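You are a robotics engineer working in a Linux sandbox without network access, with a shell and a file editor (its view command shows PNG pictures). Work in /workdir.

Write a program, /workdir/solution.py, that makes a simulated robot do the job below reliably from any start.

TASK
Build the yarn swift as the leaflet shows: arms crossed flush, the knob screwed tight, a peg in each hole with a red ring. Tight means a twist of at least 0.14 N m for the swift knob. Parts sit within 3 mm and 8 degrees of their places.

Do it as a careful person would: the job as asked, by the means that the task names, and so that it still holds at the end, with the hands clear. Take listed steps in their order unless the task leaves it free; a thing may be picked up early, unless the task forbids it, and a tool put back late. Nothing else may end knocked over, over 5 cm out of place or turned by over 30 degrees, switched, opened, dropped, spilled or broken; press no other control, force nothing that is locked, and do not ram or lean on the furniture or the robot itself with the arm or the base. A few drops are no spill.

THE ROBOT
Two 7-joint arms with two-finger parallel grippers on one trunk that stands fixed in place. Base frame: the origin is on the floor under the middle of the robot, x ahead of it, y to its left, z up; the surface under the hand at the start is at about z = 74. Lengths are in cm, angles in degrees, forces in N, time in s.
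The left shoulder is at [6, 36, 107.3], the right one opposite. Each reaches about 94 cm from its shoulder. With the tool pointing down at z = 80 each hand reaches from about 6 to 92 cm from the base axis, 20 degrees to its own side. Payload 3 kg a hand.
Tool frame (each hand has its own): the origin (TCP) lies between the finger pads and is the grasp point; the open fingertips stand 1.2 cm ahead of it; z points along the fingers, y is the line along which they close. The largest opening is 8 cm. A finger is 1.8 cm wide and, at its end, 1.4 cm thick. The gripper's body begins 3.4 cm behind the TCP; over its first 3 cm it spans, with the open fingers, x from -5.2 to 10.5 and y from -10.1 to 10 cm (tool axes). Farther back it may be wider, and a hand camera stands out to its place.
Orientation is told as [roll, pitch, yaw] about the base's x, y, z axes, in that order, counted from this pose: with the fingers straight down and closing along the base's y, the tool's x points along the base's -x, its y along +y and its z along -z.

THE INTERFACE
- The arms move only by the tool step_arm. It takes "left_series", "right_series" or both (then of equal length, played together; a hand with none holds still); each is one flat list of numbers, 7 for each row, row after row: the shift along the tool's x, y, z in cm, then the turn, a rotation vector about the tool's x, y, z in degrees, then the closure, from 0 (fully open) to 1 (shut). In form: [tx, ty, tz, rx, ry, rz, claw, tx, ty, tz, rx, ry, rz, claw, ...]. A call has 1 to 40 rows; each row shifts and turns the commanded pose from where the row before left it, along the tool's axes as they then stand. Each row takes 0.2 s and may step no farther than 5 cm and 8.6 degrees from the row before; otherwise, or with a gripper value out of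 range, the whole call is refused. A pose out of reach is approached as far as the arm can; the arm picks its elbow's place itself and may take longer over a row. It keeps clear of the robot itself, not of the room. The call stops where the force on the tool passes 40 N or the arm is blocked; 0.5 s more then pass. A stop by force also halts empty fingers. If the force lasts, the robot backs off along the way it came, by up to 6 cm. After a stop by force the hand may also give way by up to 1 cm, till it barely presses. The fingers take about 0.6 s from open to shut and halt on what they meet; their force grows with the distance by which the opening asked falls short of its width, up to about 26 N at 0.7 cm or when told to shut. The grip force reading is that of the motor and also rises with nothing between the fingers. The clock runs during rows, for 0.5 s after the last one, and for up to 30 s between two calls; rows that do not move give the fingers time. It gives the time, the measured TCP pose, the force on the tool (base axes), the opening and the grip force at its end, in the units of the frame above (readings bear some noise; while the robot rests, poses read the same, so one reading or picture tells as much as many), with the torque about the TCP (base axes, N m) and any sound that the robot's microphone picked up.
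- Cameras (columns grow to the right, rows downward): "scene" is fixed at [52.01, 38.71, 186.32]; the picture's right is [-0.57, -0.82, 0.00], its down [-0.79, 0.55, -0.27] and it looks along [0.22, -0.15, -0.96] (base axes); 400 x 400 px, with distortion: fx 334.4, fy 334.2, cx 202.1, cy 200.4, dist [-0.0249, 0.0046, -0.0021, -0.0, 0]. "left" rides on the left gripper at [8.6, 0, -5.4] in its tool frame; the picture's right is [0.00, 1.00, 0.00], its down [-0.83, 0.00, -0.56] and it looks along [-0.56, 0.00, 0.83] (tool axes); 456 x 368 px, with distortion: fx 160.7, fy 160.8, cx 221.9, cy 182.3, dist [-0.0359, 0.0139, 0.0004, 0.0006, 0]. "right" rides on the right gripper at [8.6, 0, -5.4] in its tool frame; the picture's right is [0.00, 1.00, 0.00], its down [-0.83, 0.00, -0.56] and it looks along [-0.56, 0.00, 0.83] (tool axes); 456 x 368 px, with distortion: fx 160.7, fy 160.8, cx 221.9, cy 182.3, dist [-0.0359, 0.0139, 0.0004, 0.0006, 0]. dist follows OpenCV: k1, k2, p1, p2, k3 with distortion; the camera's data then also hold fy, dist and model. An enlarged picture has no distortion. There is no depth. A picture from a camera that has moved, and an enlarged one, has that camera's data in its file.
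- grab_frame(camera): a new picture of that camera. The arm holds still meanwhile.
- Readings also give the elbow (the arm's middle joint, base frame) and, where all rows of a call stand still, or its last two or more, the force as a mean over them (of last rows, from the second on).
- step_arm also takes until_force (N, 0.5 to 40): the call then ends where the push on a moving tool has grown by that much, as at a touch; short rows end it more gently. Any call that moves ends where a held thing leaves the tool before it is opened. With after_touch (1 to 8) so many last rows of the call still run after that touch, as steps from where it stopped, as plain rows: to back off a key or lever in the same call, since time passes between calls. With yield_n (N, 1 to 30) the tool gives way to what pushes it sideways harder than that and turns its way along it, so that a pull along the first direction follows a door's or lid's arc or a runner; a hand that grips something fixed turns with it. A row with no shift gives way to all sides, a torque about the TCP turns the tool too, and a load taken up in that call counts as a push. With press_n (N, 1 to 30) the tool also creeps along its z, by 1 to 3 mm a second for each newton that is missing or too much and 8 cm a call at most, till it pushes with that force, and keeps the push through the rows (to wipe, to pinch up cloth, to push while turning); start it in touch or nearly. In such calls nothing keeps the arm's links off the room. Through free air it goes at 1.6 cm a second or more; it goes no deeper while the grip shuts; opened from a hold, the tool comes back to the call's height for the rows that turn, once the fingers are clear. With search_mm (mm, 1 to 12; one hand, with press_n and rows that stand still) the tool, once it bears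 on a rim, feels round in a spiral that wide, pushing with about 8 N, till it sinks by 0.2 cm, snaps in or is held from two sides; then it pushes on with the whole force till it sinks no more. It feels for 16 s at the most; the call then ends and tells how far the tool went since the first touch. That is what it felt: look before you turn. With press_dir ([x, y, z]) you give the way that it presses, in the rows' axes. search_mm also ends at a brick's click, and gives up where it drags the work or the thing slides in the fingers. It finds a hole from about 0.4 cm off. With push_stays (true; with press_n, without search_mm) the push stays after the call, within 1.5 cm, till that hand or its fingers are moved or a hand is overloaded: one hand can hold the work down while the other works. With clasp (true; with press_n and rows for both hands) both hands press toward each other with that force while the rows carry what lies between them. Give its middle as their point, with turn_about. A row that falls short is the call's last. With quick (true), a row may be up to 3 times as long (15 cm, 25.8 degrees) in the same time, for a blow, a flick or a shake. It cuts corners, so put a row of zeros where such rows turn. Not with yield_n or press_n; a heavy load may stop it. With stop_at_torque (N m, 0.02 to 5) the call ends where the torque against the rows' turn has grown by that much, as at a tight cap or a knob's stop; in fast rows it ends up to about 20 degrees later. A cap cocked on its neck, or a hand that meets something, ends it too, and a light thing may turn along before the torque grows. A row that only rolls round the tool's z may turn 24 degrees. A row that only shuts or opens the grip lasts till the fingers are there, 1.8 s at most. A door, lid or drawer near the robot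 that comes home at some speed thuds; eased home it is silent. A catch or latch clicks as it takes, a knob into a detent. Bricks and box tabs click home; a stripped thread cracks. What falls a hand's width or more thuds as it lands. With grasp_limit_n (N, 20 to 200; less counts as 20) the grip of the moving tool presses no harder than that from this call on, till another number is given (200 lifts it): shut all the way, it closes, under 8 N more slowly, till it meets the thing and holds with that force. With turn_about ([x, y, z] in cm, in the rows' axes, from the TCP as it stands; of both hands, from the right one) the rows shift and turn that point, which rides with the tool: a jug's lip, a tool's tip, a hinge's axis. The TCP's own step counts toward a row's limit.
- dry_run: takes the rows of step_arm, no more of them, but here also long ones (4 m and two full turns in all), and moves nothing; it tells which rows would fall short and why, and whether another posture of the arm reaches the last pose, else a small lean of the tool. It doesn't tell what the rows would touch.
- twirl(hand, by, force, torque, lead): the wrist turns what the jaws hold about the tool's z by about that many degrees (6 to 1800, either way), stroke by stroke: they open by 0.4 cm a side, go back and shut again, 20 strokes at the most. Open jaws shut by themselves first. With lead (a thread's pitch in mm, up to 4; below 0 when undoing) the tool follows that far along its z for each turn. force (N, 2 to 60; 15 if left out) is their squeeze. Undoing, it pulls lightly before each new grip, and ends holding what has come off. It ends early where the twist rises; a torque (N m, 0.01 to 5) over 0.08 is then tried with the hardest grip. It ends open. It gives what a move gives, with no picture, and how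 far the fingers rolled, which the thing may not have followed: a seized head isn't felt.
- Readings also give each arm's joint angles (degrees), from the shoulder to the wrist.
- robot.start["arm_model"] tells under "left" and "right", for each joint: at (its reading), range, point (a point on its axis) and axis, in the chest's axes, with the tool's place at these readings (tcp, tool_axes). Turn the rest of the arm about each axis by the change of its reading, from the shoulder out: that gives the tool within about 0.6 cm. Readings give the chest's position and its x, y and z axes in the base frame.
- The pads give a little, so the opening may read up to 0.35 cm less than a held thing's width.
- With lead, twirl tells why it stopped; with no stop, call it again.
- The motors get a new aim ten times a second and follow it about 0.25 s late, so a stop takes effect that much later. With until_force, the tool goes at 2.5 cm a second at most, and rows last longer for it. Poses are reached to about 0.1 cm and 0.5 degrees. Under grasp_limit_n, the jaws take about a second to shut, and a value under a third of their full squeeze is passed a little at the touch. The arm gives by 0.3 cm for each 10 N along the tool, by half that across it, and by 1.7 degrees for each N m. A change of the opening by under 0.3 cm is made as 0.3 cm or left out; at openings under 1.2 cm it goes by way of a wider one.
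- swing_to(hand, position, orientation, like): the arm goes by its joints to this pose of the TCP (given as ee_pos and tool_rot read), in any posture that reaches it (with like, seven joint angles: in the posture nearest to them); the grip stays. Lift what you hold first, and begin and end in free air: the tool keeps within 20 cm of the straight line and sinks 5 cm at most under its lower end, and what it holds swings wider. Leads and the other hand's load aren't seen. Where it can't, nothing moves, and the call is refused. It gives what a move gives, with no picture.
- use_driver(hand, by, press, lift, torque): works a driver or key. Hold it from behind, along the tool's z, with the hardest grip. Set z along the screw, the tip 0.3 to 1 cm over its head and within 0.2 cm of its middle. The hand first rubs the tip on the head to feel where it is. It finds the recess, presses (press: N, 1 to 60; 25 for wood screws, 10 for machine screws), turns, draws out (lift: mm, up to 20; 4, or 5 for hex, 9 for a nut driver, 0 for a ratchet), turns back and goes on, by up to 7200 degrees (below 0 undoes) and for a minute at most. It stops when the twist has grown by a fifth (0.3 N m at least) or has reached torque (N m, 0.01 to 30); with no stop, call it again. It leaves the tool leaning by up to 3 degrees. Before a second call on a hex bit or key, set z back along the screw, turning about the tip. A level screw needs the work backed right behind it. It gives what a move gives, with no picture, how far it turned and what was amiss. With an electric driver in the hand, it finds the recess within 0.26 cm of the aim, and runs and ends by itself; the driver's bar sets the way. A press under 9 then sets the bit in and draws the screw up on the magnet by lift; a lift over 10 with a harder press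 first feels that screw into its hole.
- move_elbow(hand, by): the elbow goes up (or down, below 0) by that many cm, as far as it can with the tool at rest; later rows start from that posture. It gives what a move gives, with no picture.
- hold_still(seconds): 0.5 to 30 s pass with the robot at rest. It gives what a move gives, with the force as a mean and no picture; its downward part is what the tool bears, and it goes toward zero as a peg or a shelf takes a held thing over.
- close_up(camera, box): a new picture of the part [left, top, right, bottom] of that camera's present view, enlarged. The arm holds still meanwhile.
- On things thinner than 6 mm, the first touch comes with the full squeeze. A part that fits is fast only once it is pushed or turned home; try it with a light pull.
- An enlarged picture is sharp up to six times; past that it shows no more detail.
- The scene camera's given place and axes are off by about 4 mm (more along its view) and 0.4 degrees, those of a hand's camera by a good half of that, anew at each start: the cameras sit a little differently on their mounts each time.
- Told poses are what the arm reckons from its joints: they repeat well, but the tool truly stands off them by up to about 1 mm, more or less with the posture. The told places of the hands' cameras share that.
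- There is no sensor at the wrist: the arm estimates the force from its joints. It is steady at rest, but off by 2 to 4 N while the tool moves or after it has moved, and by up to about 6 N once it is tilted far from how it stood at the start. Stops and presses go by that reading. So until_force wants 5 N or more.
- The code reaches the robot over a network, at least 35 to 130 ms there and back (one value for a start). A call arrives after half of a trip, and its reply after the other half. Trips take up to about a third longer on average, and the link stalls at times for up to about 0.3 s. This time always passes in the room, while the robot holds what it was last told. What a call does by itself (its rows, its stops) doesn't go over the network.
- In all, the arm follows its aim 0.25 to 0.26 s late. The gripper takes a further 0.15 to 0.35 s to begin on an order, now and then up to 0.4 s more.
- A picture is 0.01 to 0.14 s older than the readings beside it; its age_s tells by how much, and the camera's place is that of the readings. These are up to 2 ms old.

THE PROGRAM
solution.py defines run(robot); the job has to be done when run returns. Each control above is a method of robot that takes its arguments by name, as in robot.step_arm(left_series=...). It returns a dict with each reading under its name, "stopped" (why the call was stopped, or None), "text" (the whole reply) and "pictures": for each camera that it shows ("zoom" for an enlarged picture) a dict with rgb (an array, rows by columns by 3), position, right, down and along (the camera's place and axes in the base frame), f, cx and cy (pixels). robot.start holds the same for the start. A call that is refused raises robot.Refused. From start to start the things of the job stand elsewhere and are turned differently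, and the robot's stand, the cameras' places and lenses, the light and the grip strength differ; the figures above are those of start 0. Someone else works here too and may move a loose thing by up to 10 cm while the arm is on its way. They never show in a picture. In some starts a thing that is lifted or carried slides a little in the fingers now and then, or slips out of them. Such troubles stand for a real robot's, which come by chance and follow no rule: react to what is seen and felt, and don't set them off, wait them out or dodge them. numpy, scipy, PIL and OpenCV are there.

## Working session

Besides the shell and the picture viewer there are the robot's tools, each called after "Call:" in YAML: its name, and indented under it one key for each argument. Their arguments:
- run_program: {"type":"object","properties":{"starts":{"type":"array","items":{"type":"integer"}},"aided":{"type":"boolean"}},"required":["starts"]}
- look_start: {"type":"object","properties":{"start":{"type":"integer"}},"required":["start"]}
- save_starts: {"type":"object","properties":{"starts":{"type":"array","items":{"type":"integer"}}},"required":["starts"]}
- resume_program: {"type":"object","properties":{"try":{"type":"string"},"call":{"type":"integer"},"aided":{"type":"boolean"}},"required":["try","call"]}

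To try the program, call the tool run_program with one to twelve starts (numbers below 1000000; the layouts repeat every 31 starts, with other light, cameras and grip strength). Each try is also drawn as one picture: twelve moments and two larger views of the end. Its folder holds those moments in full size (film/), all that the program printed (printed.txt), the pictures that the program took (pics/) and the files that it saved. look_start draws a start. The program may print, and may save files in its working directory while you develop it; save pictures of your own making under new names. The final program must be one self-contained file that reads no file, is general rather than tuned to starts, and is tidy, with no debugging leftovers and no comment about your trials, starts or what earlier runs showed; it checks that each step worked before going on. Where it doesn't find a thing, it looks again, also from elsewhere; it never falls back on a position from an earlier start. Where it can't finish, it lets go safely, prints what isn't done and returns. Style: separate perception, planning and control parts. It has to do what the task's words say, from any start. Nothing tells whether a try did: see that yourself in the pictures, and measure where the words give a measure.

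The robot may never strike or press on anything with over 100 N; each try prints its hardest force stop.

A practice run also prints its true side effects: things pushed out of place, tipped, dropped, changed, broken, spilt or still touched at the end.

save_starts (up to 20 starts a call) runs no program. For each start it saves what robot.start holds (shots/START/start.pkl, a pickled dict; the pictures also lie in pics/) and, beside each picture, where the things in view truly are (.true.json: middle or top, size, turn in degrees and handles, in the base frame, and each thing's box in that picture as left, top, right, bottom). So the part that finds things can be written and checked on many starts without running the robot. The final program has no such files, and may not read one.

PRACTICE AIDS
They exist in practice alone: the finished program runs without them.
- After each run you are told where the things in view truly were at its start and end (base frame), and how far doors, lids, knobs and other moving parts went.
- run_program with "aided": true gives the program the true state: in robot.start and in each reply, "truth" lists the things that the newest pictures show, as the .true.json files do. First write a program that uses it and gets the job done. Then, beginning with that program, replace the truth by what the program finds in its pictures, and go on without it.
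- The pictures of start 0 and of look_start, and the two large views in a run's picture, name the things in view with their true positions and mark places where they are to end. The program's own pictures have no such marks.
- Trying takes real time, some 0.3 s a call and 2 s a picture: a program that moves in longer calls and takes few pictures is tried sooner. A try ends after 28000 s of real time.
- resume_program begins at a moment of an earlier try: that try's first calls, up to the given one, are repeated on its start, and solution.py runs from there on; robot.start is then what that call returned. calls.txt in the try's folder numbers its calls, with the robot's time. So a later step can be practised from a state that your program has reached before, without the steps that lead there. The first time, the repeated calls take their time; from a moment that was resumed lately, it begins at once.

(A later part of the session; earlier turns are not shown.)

```bash
cd /workdir && wc -l src/* && cat src/40_job*
```

```text
   117 src/00_base.py
   258 src/11_fit.py
   124 src/12_parts.py
   220 src/13_survey.py
   237 src/14_observer.py
   695 src/20_plan.py
   158 src/30_control.py
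   583 src/40_job.py
  2392 total


# =============================================================================
# Control: the job, step by step
# =============================================================================

PARKING = {"left": tool_pose((56, 70, 102), 34), "right": tool_pose((60, -58, 102), -22)}
SURVEY_STOPS = (("left", 54), ("right", -2), ("right", -28), ("left", 26))
SURVEY_ROUNDS = ((62, 103, 0, 8), (56, 98, 35, 20), (66, 101, -35, 0))  # x, z, yaw, tilt
# The wrist's turn, and where the tool stands from the thing that it shows to its camera: ahead, left, up.
CALIBRATION_STOPS = ((110, -3, 7, 20), (55, 3, -7, 24), (0, -2, 0, 15), (-55, -3, -7, 20), (-110, 3, 7, 24),
                     (-40, 2, 0, 15))
# Where a peg is tried, from where a hole of the rack seems to be: along and across the camera's view.
PECKS = ((0, 0), (0.2, 0), (-0.2, 0), (0, 0.18), (0, -0.18), (0.4, 0), (-0.4, 0),
         (0.25, 0.18), (-0.25, -0.18), (0.25, -0.18), (-0.25, 0.18))
# The same for a hole of the cross: outward along its arm, and across it.
AIMS = ((0.02, 0), (-0.04, 0.1), (0.08, -0.1), (-0.08, -0.05), (0.12, 0.05))
PITCH, STROKE = 0.15, 284
TIGHT, TIGHTENING_PUSH = 0.18, 6
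PATIENCE = 14


class Job:
    """Builds the swift; after any setback it looks round again and takes up the step that is due."""

    def __init__(self, robot):
        self.robot = robot
        self.hands = {name: Hand(robot, name) for name in HANDS}
        self.world = World()
        self.planner = Planner(self.world)
        self.observer = Observer(self.world)
        self.tight = False
        self.in_doubt = True

    def run(self):
        record, stalls, done = 0, 0, False
        while not done and stalls < PATIENCE:
            done = self.attempt(self.advance)
            progress = len(self.world.mounted) + self.tight
            record, stalls = max(record, progress), 0 if progress > record else stalls + 1
        for hand in self.hands.values():
            for action in (self.put_back, self.let_go, self.park):
                self.attempt(functools.partial(action, hand))
        undone = [f"the {name} isn't mounted" for name in SEAT if name not in self.world.mounted]
        undone += ["the knob isn't tight"] * (not self.tight)
        undone += [f"{name} isn't in a red hole" for name in PEGS if name not in self.world.mounted]
        print("Not done: " + "; ".join(undone) if undone else "The swift is built.")

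    def attempt(self, action):
        try:
            return action()
        except (Setback, self.robot.Refused) as setback:
            print("setback:", setback)
            if isinstance(setback, Slip):
                self.world.lost[setback.name] = setback.pose
            self.in_doubt = True
            return False

    def advance(self):
        """Does the step that is due; True once the swift is seen to be complete."""
        world = self.world
        if self.in_doubt or any(hand.heard_thud for hand in self.hands.values()):
            self.in_doubt = True
            for hand in self.hands.values():
                self.put_back(hand)
            self.look_around()
            self.in_doubt = self.hands["left"].heard_thud = self.hands["right"].heard_thud = False
        if "foot" not in world.poses or "rack" not in world.poses:
            raise Setback("the foot and the rack have to be found first")
        for name in HANDS:
            if self.hands[name].calibrations_left:
                self.ready(name)
        to_spot = (Planner.pick_for_spot, self.set_aside)
        tipped = [name for name, pose in world.poses.items() if is_tipped(name, pose)]
        due = [name for name in SEAT if name not in world.mounted]
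        if tipped:
            self.handle(tipped[0], [(Planner.pick_for_rack, self.rack_peg)] * (tipped[0] in PEGS) + [to_spot])
        elif "lower arm" in due and self.make_room():
            pass
        elif due:
            self.handle(due[0], [(Planner.pick_for_seat, self.thread_on), to_spot])
        elif not self.tight:
            self.screw_down()
        elif world.empty_holes():
            pegs = sorted(world.loose(PEGS), key=lambda name: cost_of(self.planner.pick(name)))
            self.handle((pegs + world.missing())[0], [(Planner.pick_for_hole, self.plant)])
        else:
            self.inspect()
            return self.tight and not world.empty_holes()
        return False

    def handle(self, name, ways):
        """Deals with a part in the first of the ways that is open, or else makes way to it.

        Each way is a pair: the planner's method that finds a grasp, and what is then done with the load.
        """
        if name not in self.world.poses:
            raise Setback(f"the {name} hasn't been found")
        for purpose, deliver in ways:
            slide = self.planner.spin_for(name, purpose)
            if slide:
                return self.slide(slide)
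            if purpose(self.planner, name):
                return deliver(self.fetch(name, purpose))
        slide = self.planner.slide_for(name, Planner.pick_plainly if deliver == self.set_aside else purpose)
        return self.slide(slide) if slide else self.rake_out(name)

    def make_room(self):
        """Deals with one thing that isn't well placed for building; False if all are."""
        world, planner = self.world, self.planner
        site = world.axis if world.mounted else planner.site()
        small = world.loose(("ring", "knob"))
        if site is None:
            awkward = sorted(world.loose(ARMS), key=lambda name: gap(world.poses[name][:3, 3], world.axis))
        elif gap(site, world.axis) > 1:
            awkward = [name for name in small if gap(world.poses[name][:3, 3], site) < 11.5] + ["foot"]
        else:
            awkward = [name for name in small if not planner.mountable(name)]
        if awkward[:1] == ["foot"]:
            self.handle("foot", [(Planner.pick_for_site, lambda hand: self.set_down(hand, site))])
        elif awkward:
            self.handle(awkward[0], [(Planner.pick_for_spot, self.set_aside)])
        return bool(awkward)

    # ---- getting about ----

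    def travel(self, hand, goal):
        load = hand.load and (hand.load, hand.held)
        route = self.planner.route(hand.name, hand.pose, goal, hand.width, load)
        if route is None:
            raise Setback(f"the {hand.name} hand has no clear way")
        for pose in route:
            if not hand.is_at(pose, 0.3, 1):
                hand.glide(pose)

    def park(self, hand):
        if not hand.is_at(PARKING[hand.name], 2, 10):
            self.travel(hand, PARKING[hand.name])
        if hand.swivel > 20:
            hand.square_up()

    def ready(self, name):
        """The hand of this name, with the other one out of its way and its camera calibrated."""
        hand = self.hands[name]
        for other in self.hands.values():
            if other is not hand or hand.swivel > 55:
                self.park(other)
        if hand.calibrations_left and ("foot" in self.world.poses or "rack" in self.world.poses):
            hand.calibrations_left -= 1
            self.calibrate(hand)
        return hand

    # ---- looking ----

    def look(self, hand):
        wide = hand.look()
        self.observer.watch(wide)
        return wide

    def survey_rounds(self):
        """Sets of views: first round the places where things were lost, then of the whole table."""
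        for name, pose in list(self.world.lost.items()):
            if name in self.world.lost and name != "foot":
                position = np.r_[middle_of(name, pose)[:2], TABLE]
                yield [wide for _, wide in self.views_of(position, 21, 3)]
        for x, z, yaw, tilt in SURVEY_ROUNDS:
            views = []
            for hand in self.hands.values() if self.world.poses else ():
                self.park(hand)
            for name, y in SURVEY_STOPS:
                self.travel(self.hands[name], tool_pose((x, y, z), yaw, tilt))
                views.append(self.hands[name].look())
            yield views

    def look_around(self):
        """Surveys the table, again from elsewhere while anything is missing."""
        world, inspected = self.world, False
        for views in filter(None, self.survey_rounds()):
            survey = self.observer.start_survey(views)
            if "lower arm" in world.mounted and "foot" in world.poses and not inspected:
                self.inspect()
                inspected = True
            self.observer.take_stock(survey, self.examine)
            if not world.missing():
                return
        print("not found:", ", ".join(world.missing()))

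    def views_of(self, position, height, count):
        """Takes the nearest hand round a position, and yields it with its view at each stop."""
        hand = self.ready(nearest_hand(position))
        for pose in self.planner.viewpoints(hand.name, hand.mount, position, height, count):
            self.travel(hand, pose)
            yield hand, hand.look()

    def examine(self, name, hint):
        """Looks closely at a place where a lost part may be."""
        size = 17 if name in ARMS else 7.5 if name in PEGS else 3.5
        region, views = carry(hint, corners(box(size, min(size, 3.5), 0, 2.5), 0)), []
        for hand, wide in self.views_of(hint[:3, 3], 16 if name in ARMS else 11, 3):
            views.append(hand.look_closer(wide, region))
        if views:
            self.observer.identify(hand, name, hint, views)

    def calibrate(self, hand):
        """Shows the hand's camera the foot or the rack from several sides."""
        poses = self.world.poses
        name = min((name for name in ("foot", "rack") if name in poses),
                   key=lambda name: gap(poses[name][:3, 3], SHOULDERS[hand.name]))
        centre, spheres, pairs = poses[name][:3, 3], self.world.spheres(), []
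        for turned, ahead, left, up in CALIBRATION_STOPS:
            yaw = wrist_yaw(hand.name, centre, turned)
            position = within_reach(hand.name, carry(level(centre, yaw), (ahead, left, up)), 72)
            pose = tool_pose(position, wrist_yaw(hand.name, position, turned))
            while clearance([pose], hand_boxes(8), spheres) < 3:
                pose = shifted(pose, 2 * UP)
            self.travel(hand, pose)
            wide = self.look(hand)
            pairs.append([wide, hand.look_closer(wide, placed_balls(name, poses[name])[:, :3])])
        self.observer.calibrate(hand, name, pairs)

    def inspect(self, name=None):
        """Looks at the swift, to see how the cross stands, whether the knob is down and where pegs are."""
        world, observer = self.world, self.observer
        hand = self.ready(name or nearest_hand(world.axis))
        toward = bearing(hand.name, world.axis)
        self.travel(hand, tool_pose(within_reach(hand.name, world.axis - 5 * heading(toward) + 28 * UP, 72), toward))
        wide = hand.look()
        observer.read_cross(hand, wide)
        if not self.tight:
            return
        planted = [name for name in PEGS if name in world.mounted]
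        for name in planted:
            world.forget(name)
        names = planted + [name for name in PEGS if name not in planted]
        for hole in world.empty_holes():
            observer.read_hole(hand, wide, hole, names)
        for hole in world.empty_holes():
            if any(name in world.lost for name in planted):
                for hand, wide in self.views_of(hole.position, 14, 1):
                    observer.read_hole(hand, wide, hole, names)
        if any(name in world.lost for name in planted) and not self.in_doubt:
            raise Setback("a peg has left its hole")

    # ---- taking and leaving ----

    def reach_for(self, name, purpose):
        """Brings open fingers round a part, by the grasp that `purpose` plans."""
        def planned(hands):
            grasp = purpose(self.planner, name, hands)
            if grasp is None:
                raise Setback(f"no hand can take the {name}")
            return grasp, shifted(grasp.pose @ grasp.grip, LOOK_HEIGHT * UP)

        hand = self.ready(planned(HANDS)[0].hand)
        grasp, above = planned([hand.name])
        for _ in range(3):
            hand.open(grasp.opening)
            self.travel(hand, above)
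            wide = self.look(hand)
            self.observer.pinpoint(hand, wide, name, 1.2)
            if name in ARMS:
                self.observer.read_rings(wide, name)
            grasp, above = planned([hand.name])
            if hand.is_at(above, 2, 20):
                break
        hand.open(grasp.opening)
        self.travel(hand, above)
        hand.settle(above)
        goal, before = grasp.pose @ grasp.grip, middle_of(name, self.world.poses[name])
        if hand.probe(goal, step=0.5) and hand.pose[2, 3] > goal[2, 3] + 0.25:
            self.world.forget(name)
            raise Setback(f"the fingers met something on the way to the {name}")
        pose = self.observer.pinpoint(hand, hand.look(), name, 0.4)
        hand.settle(shifted(goal, (middle_of(name, pose) - before) * [1, 1, 0]))
        return hand, grasp

    def clasp(self, hand, name):
        hand.close()
        if abs(hand.width - hold_of(name).width + 0.05) > 0.35:
            self.world.forget(name)
            raise Setback(f"the fingers didn't close on the {name}")

    def fetch(self, name, purpose):
        """Picks a part up, and returns the hand that holds it."""
        hand, grasp = self.reach_for(name, purpose)
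        self.clasp(hand, name)
        hand.load, hand.origin = name, self.world.take(name)
        offset = carry(inverse(hand.pose), hand.origin[:3, 3]) * [1, 0, 1]
        hand.held = frame(offset, grasp.grip[:3, :3].T)
        hand.follow(glide_path(hand.name, hand.pose, shifted(hand.pose, 2.5 * UP), 0.7, 3))
        return hand

    def release(self, hand, pose):
        """Lets go of the load at the pose where it stands, and rises to look at it."""
        self.world.move(hand.load, pose)
        return self.withdraw(hand, hold_of(hand.load).openings[-1])

    @staticmethod
    def withdraw(hand, opening):
        hand.open(opening)
        hand.rise(LOOK_HEIGHT)
        return hand.look()

    def set_down(self, hand, position):
        _, pose = self.planner.place(hand.load, hand.name, hand.grip, position)
        self.lay_at(hand, pose)

    def set_aside(self, hand):
        """Puts the load on a free spot, as nearly upright as the hand can."""
        _, pose = self.planner.spot_finder(hand.load, hand.origin[:3, 3])(hand.name, hand.grip)
        self.lay_at(hand, pose)

    def lay_at(self, hand, pose):
        name = hand.load
        if pose is None:
            raise Setback(f"there is no place for the {name}")
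        self.travel(hand, shifted(pose, 3 * UP) @ hand.grip)
        self.observer.measure_load(hand, self.look(hand))
        hand.settle(shifted(pose, 1.0 * UP) @ hand.grip)
        if hand.probe(pose @ hand.grip, step=0.3) and hand.load_pose[2, 3] > pose[2, 3] + 0.7:
            raise Setback(f"something lies under the {name}")
        wide = self.release(hand, pose)
        if lean_of(pose) < 1:
            self.observer.pinpoint(hand, wide, name, 0.6)
        else:
            self.world.forget(name)
            self.in_doubt = True

    def put_back(self, hand):
        """Frees a hand: a peg goes back in the rack, anything else on the table."""
        name = hand.load
        if name in PEGS and self.planner.rack_place(name, hand.name, hand.grip)[1] is not None:
            self.rack_peg(hand)
        elif name == "foot":
            self.set_down(hand, hand.origin[:3, 3])
        elif name:
            self.set_aside(hand)
        else:
            self.let_go(hand)

    def let_go(self, hand):
        """Lowers any load till it rests on something, and opens the fingers."""
        if hand.load:
            hand.probe(shifted(hand.pose, -lowest(hand.load_pose, part_of(hand.load).boxes) * UP))
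            self.world.lost[hand.load] = hand.load_pose
        if hand.closure == 1:
            hand.open(min(hand.width + 1.5, 8))

    # ---- making way ----

    def slide(self, slide):
        """Moves an arm without lifting it.  Open fingers turn the cross, as a grip could jolt its pegs out."""
        name, world = slide.arm, self.world
        hand, _ = self.reach_for(name, lambda planner, name, hands: planner.pick_for_slide(name, hands, slide))
        if name not in world.mounted or slide.shift.any():
            self.clasp(hand, name)
        start = hand.pose
        hand.follow([motion @ start for motion in slide_path(world.poses[name], slide.shift, slide.angle, 1.2)],
                    until_force=14)
        world.move(name, flattened(hand.pose) @ inverse(flattened(start)) @ world.poses[name])
        self.observer.pinpoint(hand, self.withdraw(hand, hold_of(name).openings[-1] + 0.5), name, 2.0)

    def rake_out(self, name):
        """Pushes a small part that no hand can take, with a peg, to where one can."""
        world, planner = self.world, self.planner
        exits = planner.exits(name) if name not in ARMS + ("foot",) else []
        purpose = functools.partial(Planner.pick_for_rake, name=name, exits=exits)
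        pegs = [peg for peg in PEGS if peg in world.poses and peg != name and not is_tipped(peg, world.poses[peg])]
        costs = {peg: cost_of(purpose(planner, peg, HANDS)) + 5 * (peg in world.mounted) for peg in pegs if exits}
        if min(costs.values(), default=np.inf) == np.inf:
            raise Setback(f"no hand can get at the {name}")
        hand = self.fetch(min(costs, key=costs.get), purpose)
        for _ in range(8):
            later = planner.supposing(hand.load, hand.origin)
            if later.pick_plainly(name) or not self.push(hand, name, later.exits(name)):
                break
        self.put_back(hand)

    def push(self, hand, name, exits):
        """Gives a part one short push with the held peg; False if there is no way to."""
        push = self.planner.push(name, exits, hand.load, hand.name, hand.grip)
        if push.start is None:
            return False
        before = middle_of(name, self.world.poses[name])
        self.travel(hand, shifted(push.start, 4 * UP) @ hand.grip)
        wide = self.look(hand)
        self.observer.measure_load(hand, wide)
        pose = self.observer.pinpoint(hand, wide, name, 1.2)
        start = shifted(push.start, (middle_of(name, pose) - before) * [1, 1, 0])
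        hand.settle(shifted(start, 3 * UP) @ hand.grip)
        if not hand.probe(start @ hand.grip):
            hand.probe(shifted(start, push.shift) @ hand.grip, step=0.3)
            self.world.move(name, shifted(pose, 0.85 * push.shift))
            hand.glide(shifted(hand.pose, -0.1 * push.shift))
        hand.rise(4)
        self.observer.pinpoint(hand, hand.look(), name, 2.0)
        return True

    # ---- the spindle ----

    def thread_on(self, hand):
        """Lowers the held part over the spindle into its seat."""
        name, world = hand.load, self.world
        _, seat = self.planner.seat(name, hand.name, hand.grip)
        if seat is None:
            raise Setback(f"the {name} can't be brought to the spindle")
        yaw, tip = yaw_of(seat), (SPINDLE_TOP - SEAT[name]) * UP
        for attempt in range(4):
            aside = 5 * heading(yaw + 90) * (name in ARMS)
            if (aside @ heading(bearing(hand.name, world.axis))) > 0:
                aside = -aside
            self.travel(hand, shifted(level(world.axis + SEAT[name] * UP, yaw), tip + 2.5 * UP + aside) @ hand.grip)
            wide = self.look(hand)
            self.observer.measure_load(hand, wide)
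            if name == "upper arm":
                lower = self.observer.locate(hand, wide, "lower arm", (0.8, 0.8, 0.2, 1, 1, 4))
                yaw += wrapped(yaw_of(lower) + 90 - yaw, 180)
            self.observer.locate(hand, wide, "foot", (0.8, 0.8, 0.2, 0, 0, 0))
            seat = level(world.axis + SEAT[name] * UP, yaw)
            hand.glide(shifted(seat, tip + 1.2 * UP) @ hand.grip)
            hand.settle(shifted(seat, tip + 0.3 * UP) @ hand.grip)
            if self.start_thread(hand, seat) if name == "knob" else self.lower_onto(hand, seat, 0.1 * attempt):
                return
            hand.glide(shifted(seat, tip + 1.5 * UP) @ hand.grip)
        raise Setback(f"the {name} doesn't go on the spindle")

    def lower_onto(self, hand, seat, search):
        """Slides the held part down the spindle and leaves it; False if it doesn't get there."""
        name, world = hand.load, self.world
        entered = shifted(seat, (SPINDLE_TOP - SEAT[name] - 0.6) * UP) @ hand.grip
        if hand.probe(entered, step=0.15):
            hand.wiggle(0.12 + search)
            if hand.pose[2, 3] > entered[2, 3] + 0.2:
                return False
        goal = shifted(seat, 0.05 * UP) @ hand.grip
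        for _ in range(4):
            if not hand.probe(goal, step=0.25) or hand.pose[2, 3] < goal[2, 3] + 0.25:
                break
            hand.wiggle(0.12)
        else:
            return False
        pose = self.observer.locate(hand, self.release(hand, seat), name, (0.3, 0.3, 0.6, 2, 2, 3 * (name in ARMS)))
        if not world.seated(name):
            raise Setback(f"the {name} isn't down in its seat")
        world.mount(name, pose)
        return True

    def start_thread(self, hand, seat):
        """Sets the knob on the spindle and gives it its first turn."""
        top = self.world.axis[2] + SPINDLE_TOP
        hand.probe(shifted(seat, (top - 0.3 - seat[2, 3]) * UP) @ hand.grip, force=5, step=0.1)
        tool, centre = hand.pose, hand.load_pose[:3, 3]
        angles = np.arange(8, wrist_turn(hand.name, tool) + WRIST_SPAN - 8, 8)
        hand.follow([orbit(centre, -angle) @ tool for angle in angles], press_n=4)
        self.world.mount("knob", level(hand.load_pose[:3, 3]))
        hand.open(hold_of("knob").openings[0])
        return True

    def screw_down(self):
        """Runs the knob down the thread stroke by stroke, and tightens it."""
        world = self.world
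        name = min(HANDS, key=lambda name: gap(self.hands[name].pose[:3, 3], world.axis)
                   + 100 * (gap(world.axis, SHOULDERS[name]) > 79))
        hand, site, last, idle, twists = self.ready(name), world.axis, np.inf, [], []
        for _ in range(14):
            idle += self.regrip_knob(hand)
            height = world.poses["knob"][2, 3] - TABLE - SEAT["knob"]
            if gap(hand.pose[:3, 3], site) > 0.4:
                hand.glide(shifted(hand.pose, (site - hand.pose[:3, 3]) * [1, 1, 0]))
            if 0.12 < height < last - 0.04:
                hand.roll(STROKE, PITCH * STROKE / 360)
            elif self.tighten(hand, np.mean(idle), twists):
                break
            last = height
        else:
            raise Setback("the knob doesn't get tight")
        hand.rise(LOOK_HEIGHT)
        if self.observer.knob_gap(hand, hand.look()) > 0.3:
            raise Setback("the knob is stiff, but not down")
        self.tight = True
        self.inspect(hand.name)

    def regrip_knob(self, hand):
        """Takes the knob with the wrist wound back; returns what the wrist's torque read with no load."""
        world, grip = self.world, shifted(grip_on("knob"), 0.15 * UP)
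        yaw = wrist_yaw(hand.name, world.axis, STROKE / 2)
        hand.open(hold_of("knob").openings[0])
        if gap(hand.pose[:3, 3], world.axis) > 1 or hand.pose[2, 3] > world.poses["knob"][2, 3] + 3:
            self.travel(hand, level(world.poses["knob"][:3, 3] + LOOK_HEIGHT * UP, yaw - 120) @ grip)
            knob = self.observer.locate(hand, hand.look(), "knob", (1, 1, 0.6, 0, 0, 0))
            hand.settle(level(knob[:3, 3] + 3 * UP, yaw - 120) @ grip)
            hand.probe(level(knob[:3, 3], yaw - 120) @ grip)
        back, readings = wrist_turn(hand.name, hand.pose) - STROKE / 2, []
        for _ in range(4):
            hand.roll(back / 4)
            readings.append(hand.twist)
        knob = self.observer.locate(hand, hand.look(), "knob", (0.5, 0.5, 0.4, 0, 0, 0))
        world.move("foot", level((*knob[:2, 3], TABLE)))
        world.move("knob", knob)
        hand.settle(level(knob[:3, 3], yaw) @ grip)
        self.clasp(hand, "knob")
        return readings

    @staticmethod
    def tighten(hand, idle, twists):
        """Gives the knob one slow stroke, pushing so that the foot grips the table; True once it is tight.

        A single reading of the torque is too rough, so the twist counts as a mean over many steps.
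        """
        def tight():
            return len(twists) >= 16 and np.mean(twists[-16:]) - idle > TIGHT

        push = dict(press_n=TIGHTENING_PUSH, push_stays=True)
        hand.send([np.zeros(6)] * 4, **push)
        for _ in range(STROKE // 8):
            if not tight():
                hand.roll(8, rate=4, **push)
                twists.append(hand.twist)
        hand.glide(shifted(hand.pose, 0.15 * UP))
        hand.open(hold_of("knob").openings[0])
        return tight()

    # ---- the pegs ----

    def plant(self, hand):
        """Stands the held peg in a hole with a red ring.

        The cross tips under the least push, so the peg only goes deep once it is seen to have entered.
        """
        name, world = hand.load, self.world
        _, hole, seat = self.planner.best_hole(name, hand.name, hand.grip)
        if seat is None:
            raise Setback("no empty hole is in reach")
        focus = [np.add(box(1.7, 1.7, 0.5, ARM_HEIGHT), (hole.offset, 0, 0))]
        self.travel(hand, shifted(seat, (TENON + 3) * UP) @ hand.grip)
        for outward, aside in AIMS:
            for hover in (0.6, 0.22):
                wide = self.look(hand)
                self.observer.measure_load(hand, wide)
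                arm = self.observer.locate(hand, wide, hole.arm, (0.5, 0.5, 0.2, 1, 1, 3), focus)
                aim = (hole.offset + outward * np.sign(hole.offset), aside, ARM_HEIGHT - TENON)
                seat = frame(carry(arm, aim), seat[:3, :3])
                hand.settle(shifted(seat, (TENON + hover) * UP) @ hand.grip)
            hand.probe(shifted(seat, (TENON - 0.45) * UP) @ hand.grip, step=0.23)
            if self.observer.depth_in_hole(hand, hole, focus) > 0.33:
                hand.probe(shifted(hand.pose, (seat[2, 3] + 0.18 - hand.load_pose[2, 3]) * UP), step=0.23)
                return world.mount(name, self.leave_peg(hand, seat))
            hand.probe(shifted(seat, (TENON + 1) * UP) @ hand.grip, step=0.1)
        raise Setback("the peg doesn't go into its hole")

    def rack_peg(self, hand):
        """Stands the held peg in the rack, feeling for the hole where it misses it."""
        name, world = hand.load, self.world
        _, seat = self.planner.rack_place(name, hand.name, hand.grip)
        if seat is None:
            raise Setback("the peg can't be brought to the rack")
        hole = carry(inverse(world.poses["rack"]), seat[:3, 3])
        for pose in self.planner.viewpoints(hand.name, hand.mount, world.poses["rack"][:3, 3], 22, 1):
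            self.travel(hand, pose)
            self.observer.locate(hand, hand.look(), "rack", (0.7, 0.7, 0.1, 0, 0, 1))
        seat = frame(carry(world.poses["rack"], hole), seat[:3, :3])
        self.travel(hand, shifted(seat, (TENON + 2.5) * UP) @ hand.grip)
        self.observer.measure_load(hand, hand.look())
        for ahead, aside in PECKS:
            aim = seat @ frame((ahead, aside, 0))
            hand.settle(shifted(aim, (TENON + 0.4) * UP) @ hand.grip)
            if not hand.probe(shifted(aim, 0.6 * UP) @ hand.grip, force=6, step=0.15):
                hand.probe(shifted(aim, 0.05 * UP) @ hand.grip, step=0.2)
                return self.leave_peg(hand, seat)
            hand.rise(0.8)
        raise Setback("the peg doesn't go into the rack")

    def leave_peg(self, hand, seat):
        """Lets go of a peg in a hole, and returns how it is seen to stand."""
        name = hand.load
        pose = self.observer.locate(hand, self.release(hand, seat), name, (0.5, 0.5, 0.8, 3, 3, 0), SHAFT)
        if pose[2, 3] > seat[2, 3] + 0.3:
            raise Setback("the peg isn't down in its hole")
        return pose


def run(robot):
    Job(robot).run()
```

```bash
cd /workdir && cat src/30_control.py && cat src/00_base.py
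```

```text
# =============================================================================
# Control: one hand with its arm and its camera
# =============================================================================

def camera_pose(picture):
    axes = np.stack([picture["right"], picture["down"], picture["along"]], -1)
    return rigid(frame(picture["position"], axes))


class Hand:
    """Moves one arm, works its fingers and takes pictures with its camera."""

    def __init__(self, robot, name):
        self.robot, self.name = robot, name
        self.reading = robot.start
        self.closure = 0.0
        self.load, self.held, self.origin = None, None, None
        self.told_mount = inverse(self.pose) @ camera_pose(robot.start["pictures"][name])
        self.mount = self.told_mount
        self.calibrations_left = 3
        self.heard_thud = False

    def read(self, key):
        return self.reading[f"{self.name}_{key}"]

    @property
    def pose(self):
        return frame(self.read("ee_pos"), turn(*self.read("tool_rot")) @ TOOL_DOWN)

    @property
    def width(self):
        return self.read("width")

    @property
    def twist(self):
        return self.read("wrist_torque")[2]

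    @property
    def swivel(self):
        """How far the upper arm has turned about itself; with many moves it drifts toward the joint's limit."""
        return abs(self.read("joint angles")[2])

    @property
    def load_pose(self):
        return self.pose @ self.held

    @property
    def grip(self):
        """Where the tool stands in the frame of its load."""
        return inverse(self.held)

    # ---- moving ----

    def send(self, steps, **options):
        """Plays rows of six numbers with the present closure, and tells why they stopped."""
        series = [float(value) for step in steps for value in (*step, self.closure)]
        self.reading = self.robot.step_arm(**{f"{self.name}_series": series}, **options)
        self.heard_thud |= "thud" in self.reading["text"]
        stopped = self.reading["stopped"]
        if self.load and (self.width < hold_of(self.load).width - 0.6 or "left the tool" in (stopped or "")):
            slip, self.load = Slip(self.load, self.load_pose), None
            raise slip
        return stopped

    def follow(self, poses, **options):
        steps = []
        for before, after in zip([self.pose] + poses, poses):
            change = inverse(before) @ after
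            steps.append(np.r_[change[:3, 3], Rotation.from_matrix(change[:3, :3]).as_rotvec(degrees=True)])
        for first in range(0, len(steps), 40):
            stopped = self.send(steps[first:first + 40], **options)
            if stopped:
                return stopped
        return None

    def glide(self, goal):
        """Goes straight to a pose through free air."""
        step, swing = (3.0, 6.5) if self.load else (4.6, 8.2)
        stopped = self.follow(glide_path(self.name, self.pose, goal, step, swing))
        if stopped or not self.is_at(goal, 1.5, 6):
            raise Setback(f"the {self.name} hand didn't get to its place ({stopped})")

    def is_at(self, goal, distance, angle):
        error = inverse(self.pose) @ goal
        return (np.linalg.norm(error[:3, 3]) < distance
                and np.degrees(Rotation.from_matrix(error[:3, :3]).magnitude()) < angle)

    def aligned(self, goal):
        """The present pose, shifted so that the load, or else the TCP, comes to where it would be at the goal."""
        tip = self.held[:3, 3] if self.load else np.zeros(3)
        return shifted(self.pose, carry(goal, tip) - carry(self.pose, tip))

    def settle(self, goal):
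        """Goes exactly to a pose.  The arm leaves out very small orders, so it comes from a little above."""
        above = shifted(goal, 0.35 * UP)
        if not self.is_at(above, 0.15, 1.0):
            self.glide(above)
        self.glide(self.aligned(goal))

    def probe(self, goal, force=7.0, step=0.4):
        """Goes slowly toward a pose, without turning; True if it met something on the way."""
        shift = self.aligned(goal)[:3, 3] - self.pose[:3, 3]
        count = max(round(np.linalg.norm(shift) / step), 1)
        return bool(self.follow([shifted(self.pose, shift * (k + 1) / count) for k in range(count)], until_force=force))

    def roll(self, angle, advance=0.0, rate=20, **options):
        """Turns the tool about its own axis, clockwise as seen from above, by `rate` degrees a row."""
        count = int(np.ceil(abs(angle) / rate)) or 1
        if self.send([np.array([0, 0, advance, 0, 0, angle]) / count] * count, **options):
            raise Setback(f"the {self.name} hand was stopped while it turned")

    def wiggle(self, radius):
        """Goes once round a small level circle under a light push down."""
        start = self.pose
        self.follow([shifted(start, radius * heading(angle)) for angle in range(0, 391, 30)] + [start],
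                    press_n=3, press_dir=[float(value) for value in -start[2, :3]])

    def square_up(self):
        """Brings the elbow back to the top, with the tool where it is."""
        position = self.read("ee_pos")
        self.reading = self.robot.swing_to(hand=self.name, position=position, orientation=self.read("tool_rot"),
                                           like=[float(bearing(self.name, position)), 12, 0, 110, 0, 58, 0])

    def rise(self, height):
        self.glide(shifted(self.pose, height * UP))

    def rest(self):
        self.reading = self.robot.hold_still(seconds=0.5)
        self.heard_thud |= "thud" in self.reading["text"]

    def open(self, opening):
        self.load, self.closure = None, 1 - opening / 8
        self.send([np.zeros(6)])

    def close(self):
        self.closure = 1.0
        self.send([np.zeros(6)])

    # ---- looking ----

    def view(self, picture):
        tool = camera_pose(picture) @ inverse(self.told_mount)
        return View(picture, tool @ self.mount, tool, [(tool, hand_screens(self.width))])

    def look(self):
        self.rest()
        return self.view(self.robot.grab_frame(camera=self.name)["pictures"][self.name])

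    def look_closer(self, wide, points):
        """An enlarged picture of the part of the wide view that holds these points."""
        pixels = np.clip(wide.project(points), 0, wide.size)
        low, high = pixels.min(0), pixels.max(0)
        half = wide.size * np.clip(((high - low + 10) / wide.size).max(), 1 / 6, 1) / 2
        middle = np.clip((low + high) / 2, half, wide.size - half)
        reply = self.robot.close_up(camera=self.name, box=[float(v) for v in (*(middle - half), *(middle + half))])
        return self.view(reply["pictures"]["zoom"])
"""Builds the yarn swift: ring, lower arm, upper arm, knob, then four pegs.

The file has four parts: geometry, perception, planning and control, with the
job itself at the end.  Lengths are in cm, angles in degrees, forces in N.
"""
import copy
import functools
import itertools
from collections import namedtuple

import cv2
import numpy as np
from scipy.optimize import least_squares
from scipy.spatial.transform import Rotation


class Setback(Exception):
    """Something didn't go as planned; the job looks again and goes on from there."""


class Slip(Setback):
    """A part has left the fingers."""

    def __init__(self, name, pose):
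        super().__init__(f"the {name} slipped out of the fingers")
        self.name, self.pose = name, pose


# =============================================================================
# Geometry
# =============================================================================

HANDS = ("left", "right")
TOOL_DOWN = np.diag([-1.0, 1.0, -1.0])
UP = np.array([0.0, 0.0, 1.0])


def frame(position=(0, 0, 0), rotation=np.eye(3)):
    """A rigid placement as a 4 x 4 matrix."""
    result = np.eye(4)
    result[:3, :3] = rotation
    result[:3, 3] = position
    return result


def turn(x=0.0, y=0.0, z=0.0):
    """The rotation by these angles about the x, then the y, then the z axis."""
    return Rotation.from_euler("xyz", [x, y, z], degrees=True).as_matrix()


def nudge(change):
    """The placement for a shift and a rotation vector, six numbers in all."""
    return frame(change[:3], Rotation.from_rotvec(np.radians(change[3:])).as_matrix())


def rigid(pose):
    """The pose, rid of the rounding errors that would make it stretch or shear."""
    return frame(pose[:3, 3], Rotation.from_matrix(pose[:3, :3]).as_matrix())


def inverse(pose):
    return frame(-pose[:3, :3].T @ pose[:3, 3], pose[:3, :3].T)


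def carry(pose, points):
    """Points given in the frame of `pose`, in the frame that holds `pose`."""
    return np.asarray(points, float) @ pose[:3, :3].T + pose[:3, 3]


def shifted(pose, shift):
    return frame(pose[:3, 3] + shift, pose[:3, :3])


def level(position=(0, 0, 0), yaw=0.0):
    return frame(position, turn(z=yaw))


def orbit(centre, angle):
    """The motion that turns things about the vertical through `centre`."""
    return level(centre, angle) @ frame(-np.asarray(centre))


def tool_pose(position, yaw, tilt=0.0):
    """A hand that points down; with a tilt above 0 its fingers lean along the yaw."""
    return frame(position, turn(0.0, -tilt, yaw) @ TOOL_DOWN)


def heading(yaw):
    return np.array([np.cos(np.radians(yaw)), np.sin(np.radians(yaw)), 0.0])


def azimuth(vector):
    return np.degrees(np.arctan2(vector[1], vector[0]))


def yaw_of(pose):
    """The turn about the vertical, for parts and for hands that point down."""
    return azimuth(pose[:3, 1]) - 90.0


def lean_of(pose):
    """The angle between a part's z axis and the vertical."""
    return np.degrees(np.arccos(np.clip(pose[2, 2], -1.0, 1.0)))


def flattened(pose):
    """The pose without its height and its lean."""
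    return level((*pose[:2, 3], 0.0), yaw_of(pose))


def wrapped(angle, period=360.0):
    return (angle + period / 2) % period - period / 2


def gap(a, b):
    """The level distance between two points."""
    return float(np.hypot(a[0] - b[0], a[1] - b[1]))
```

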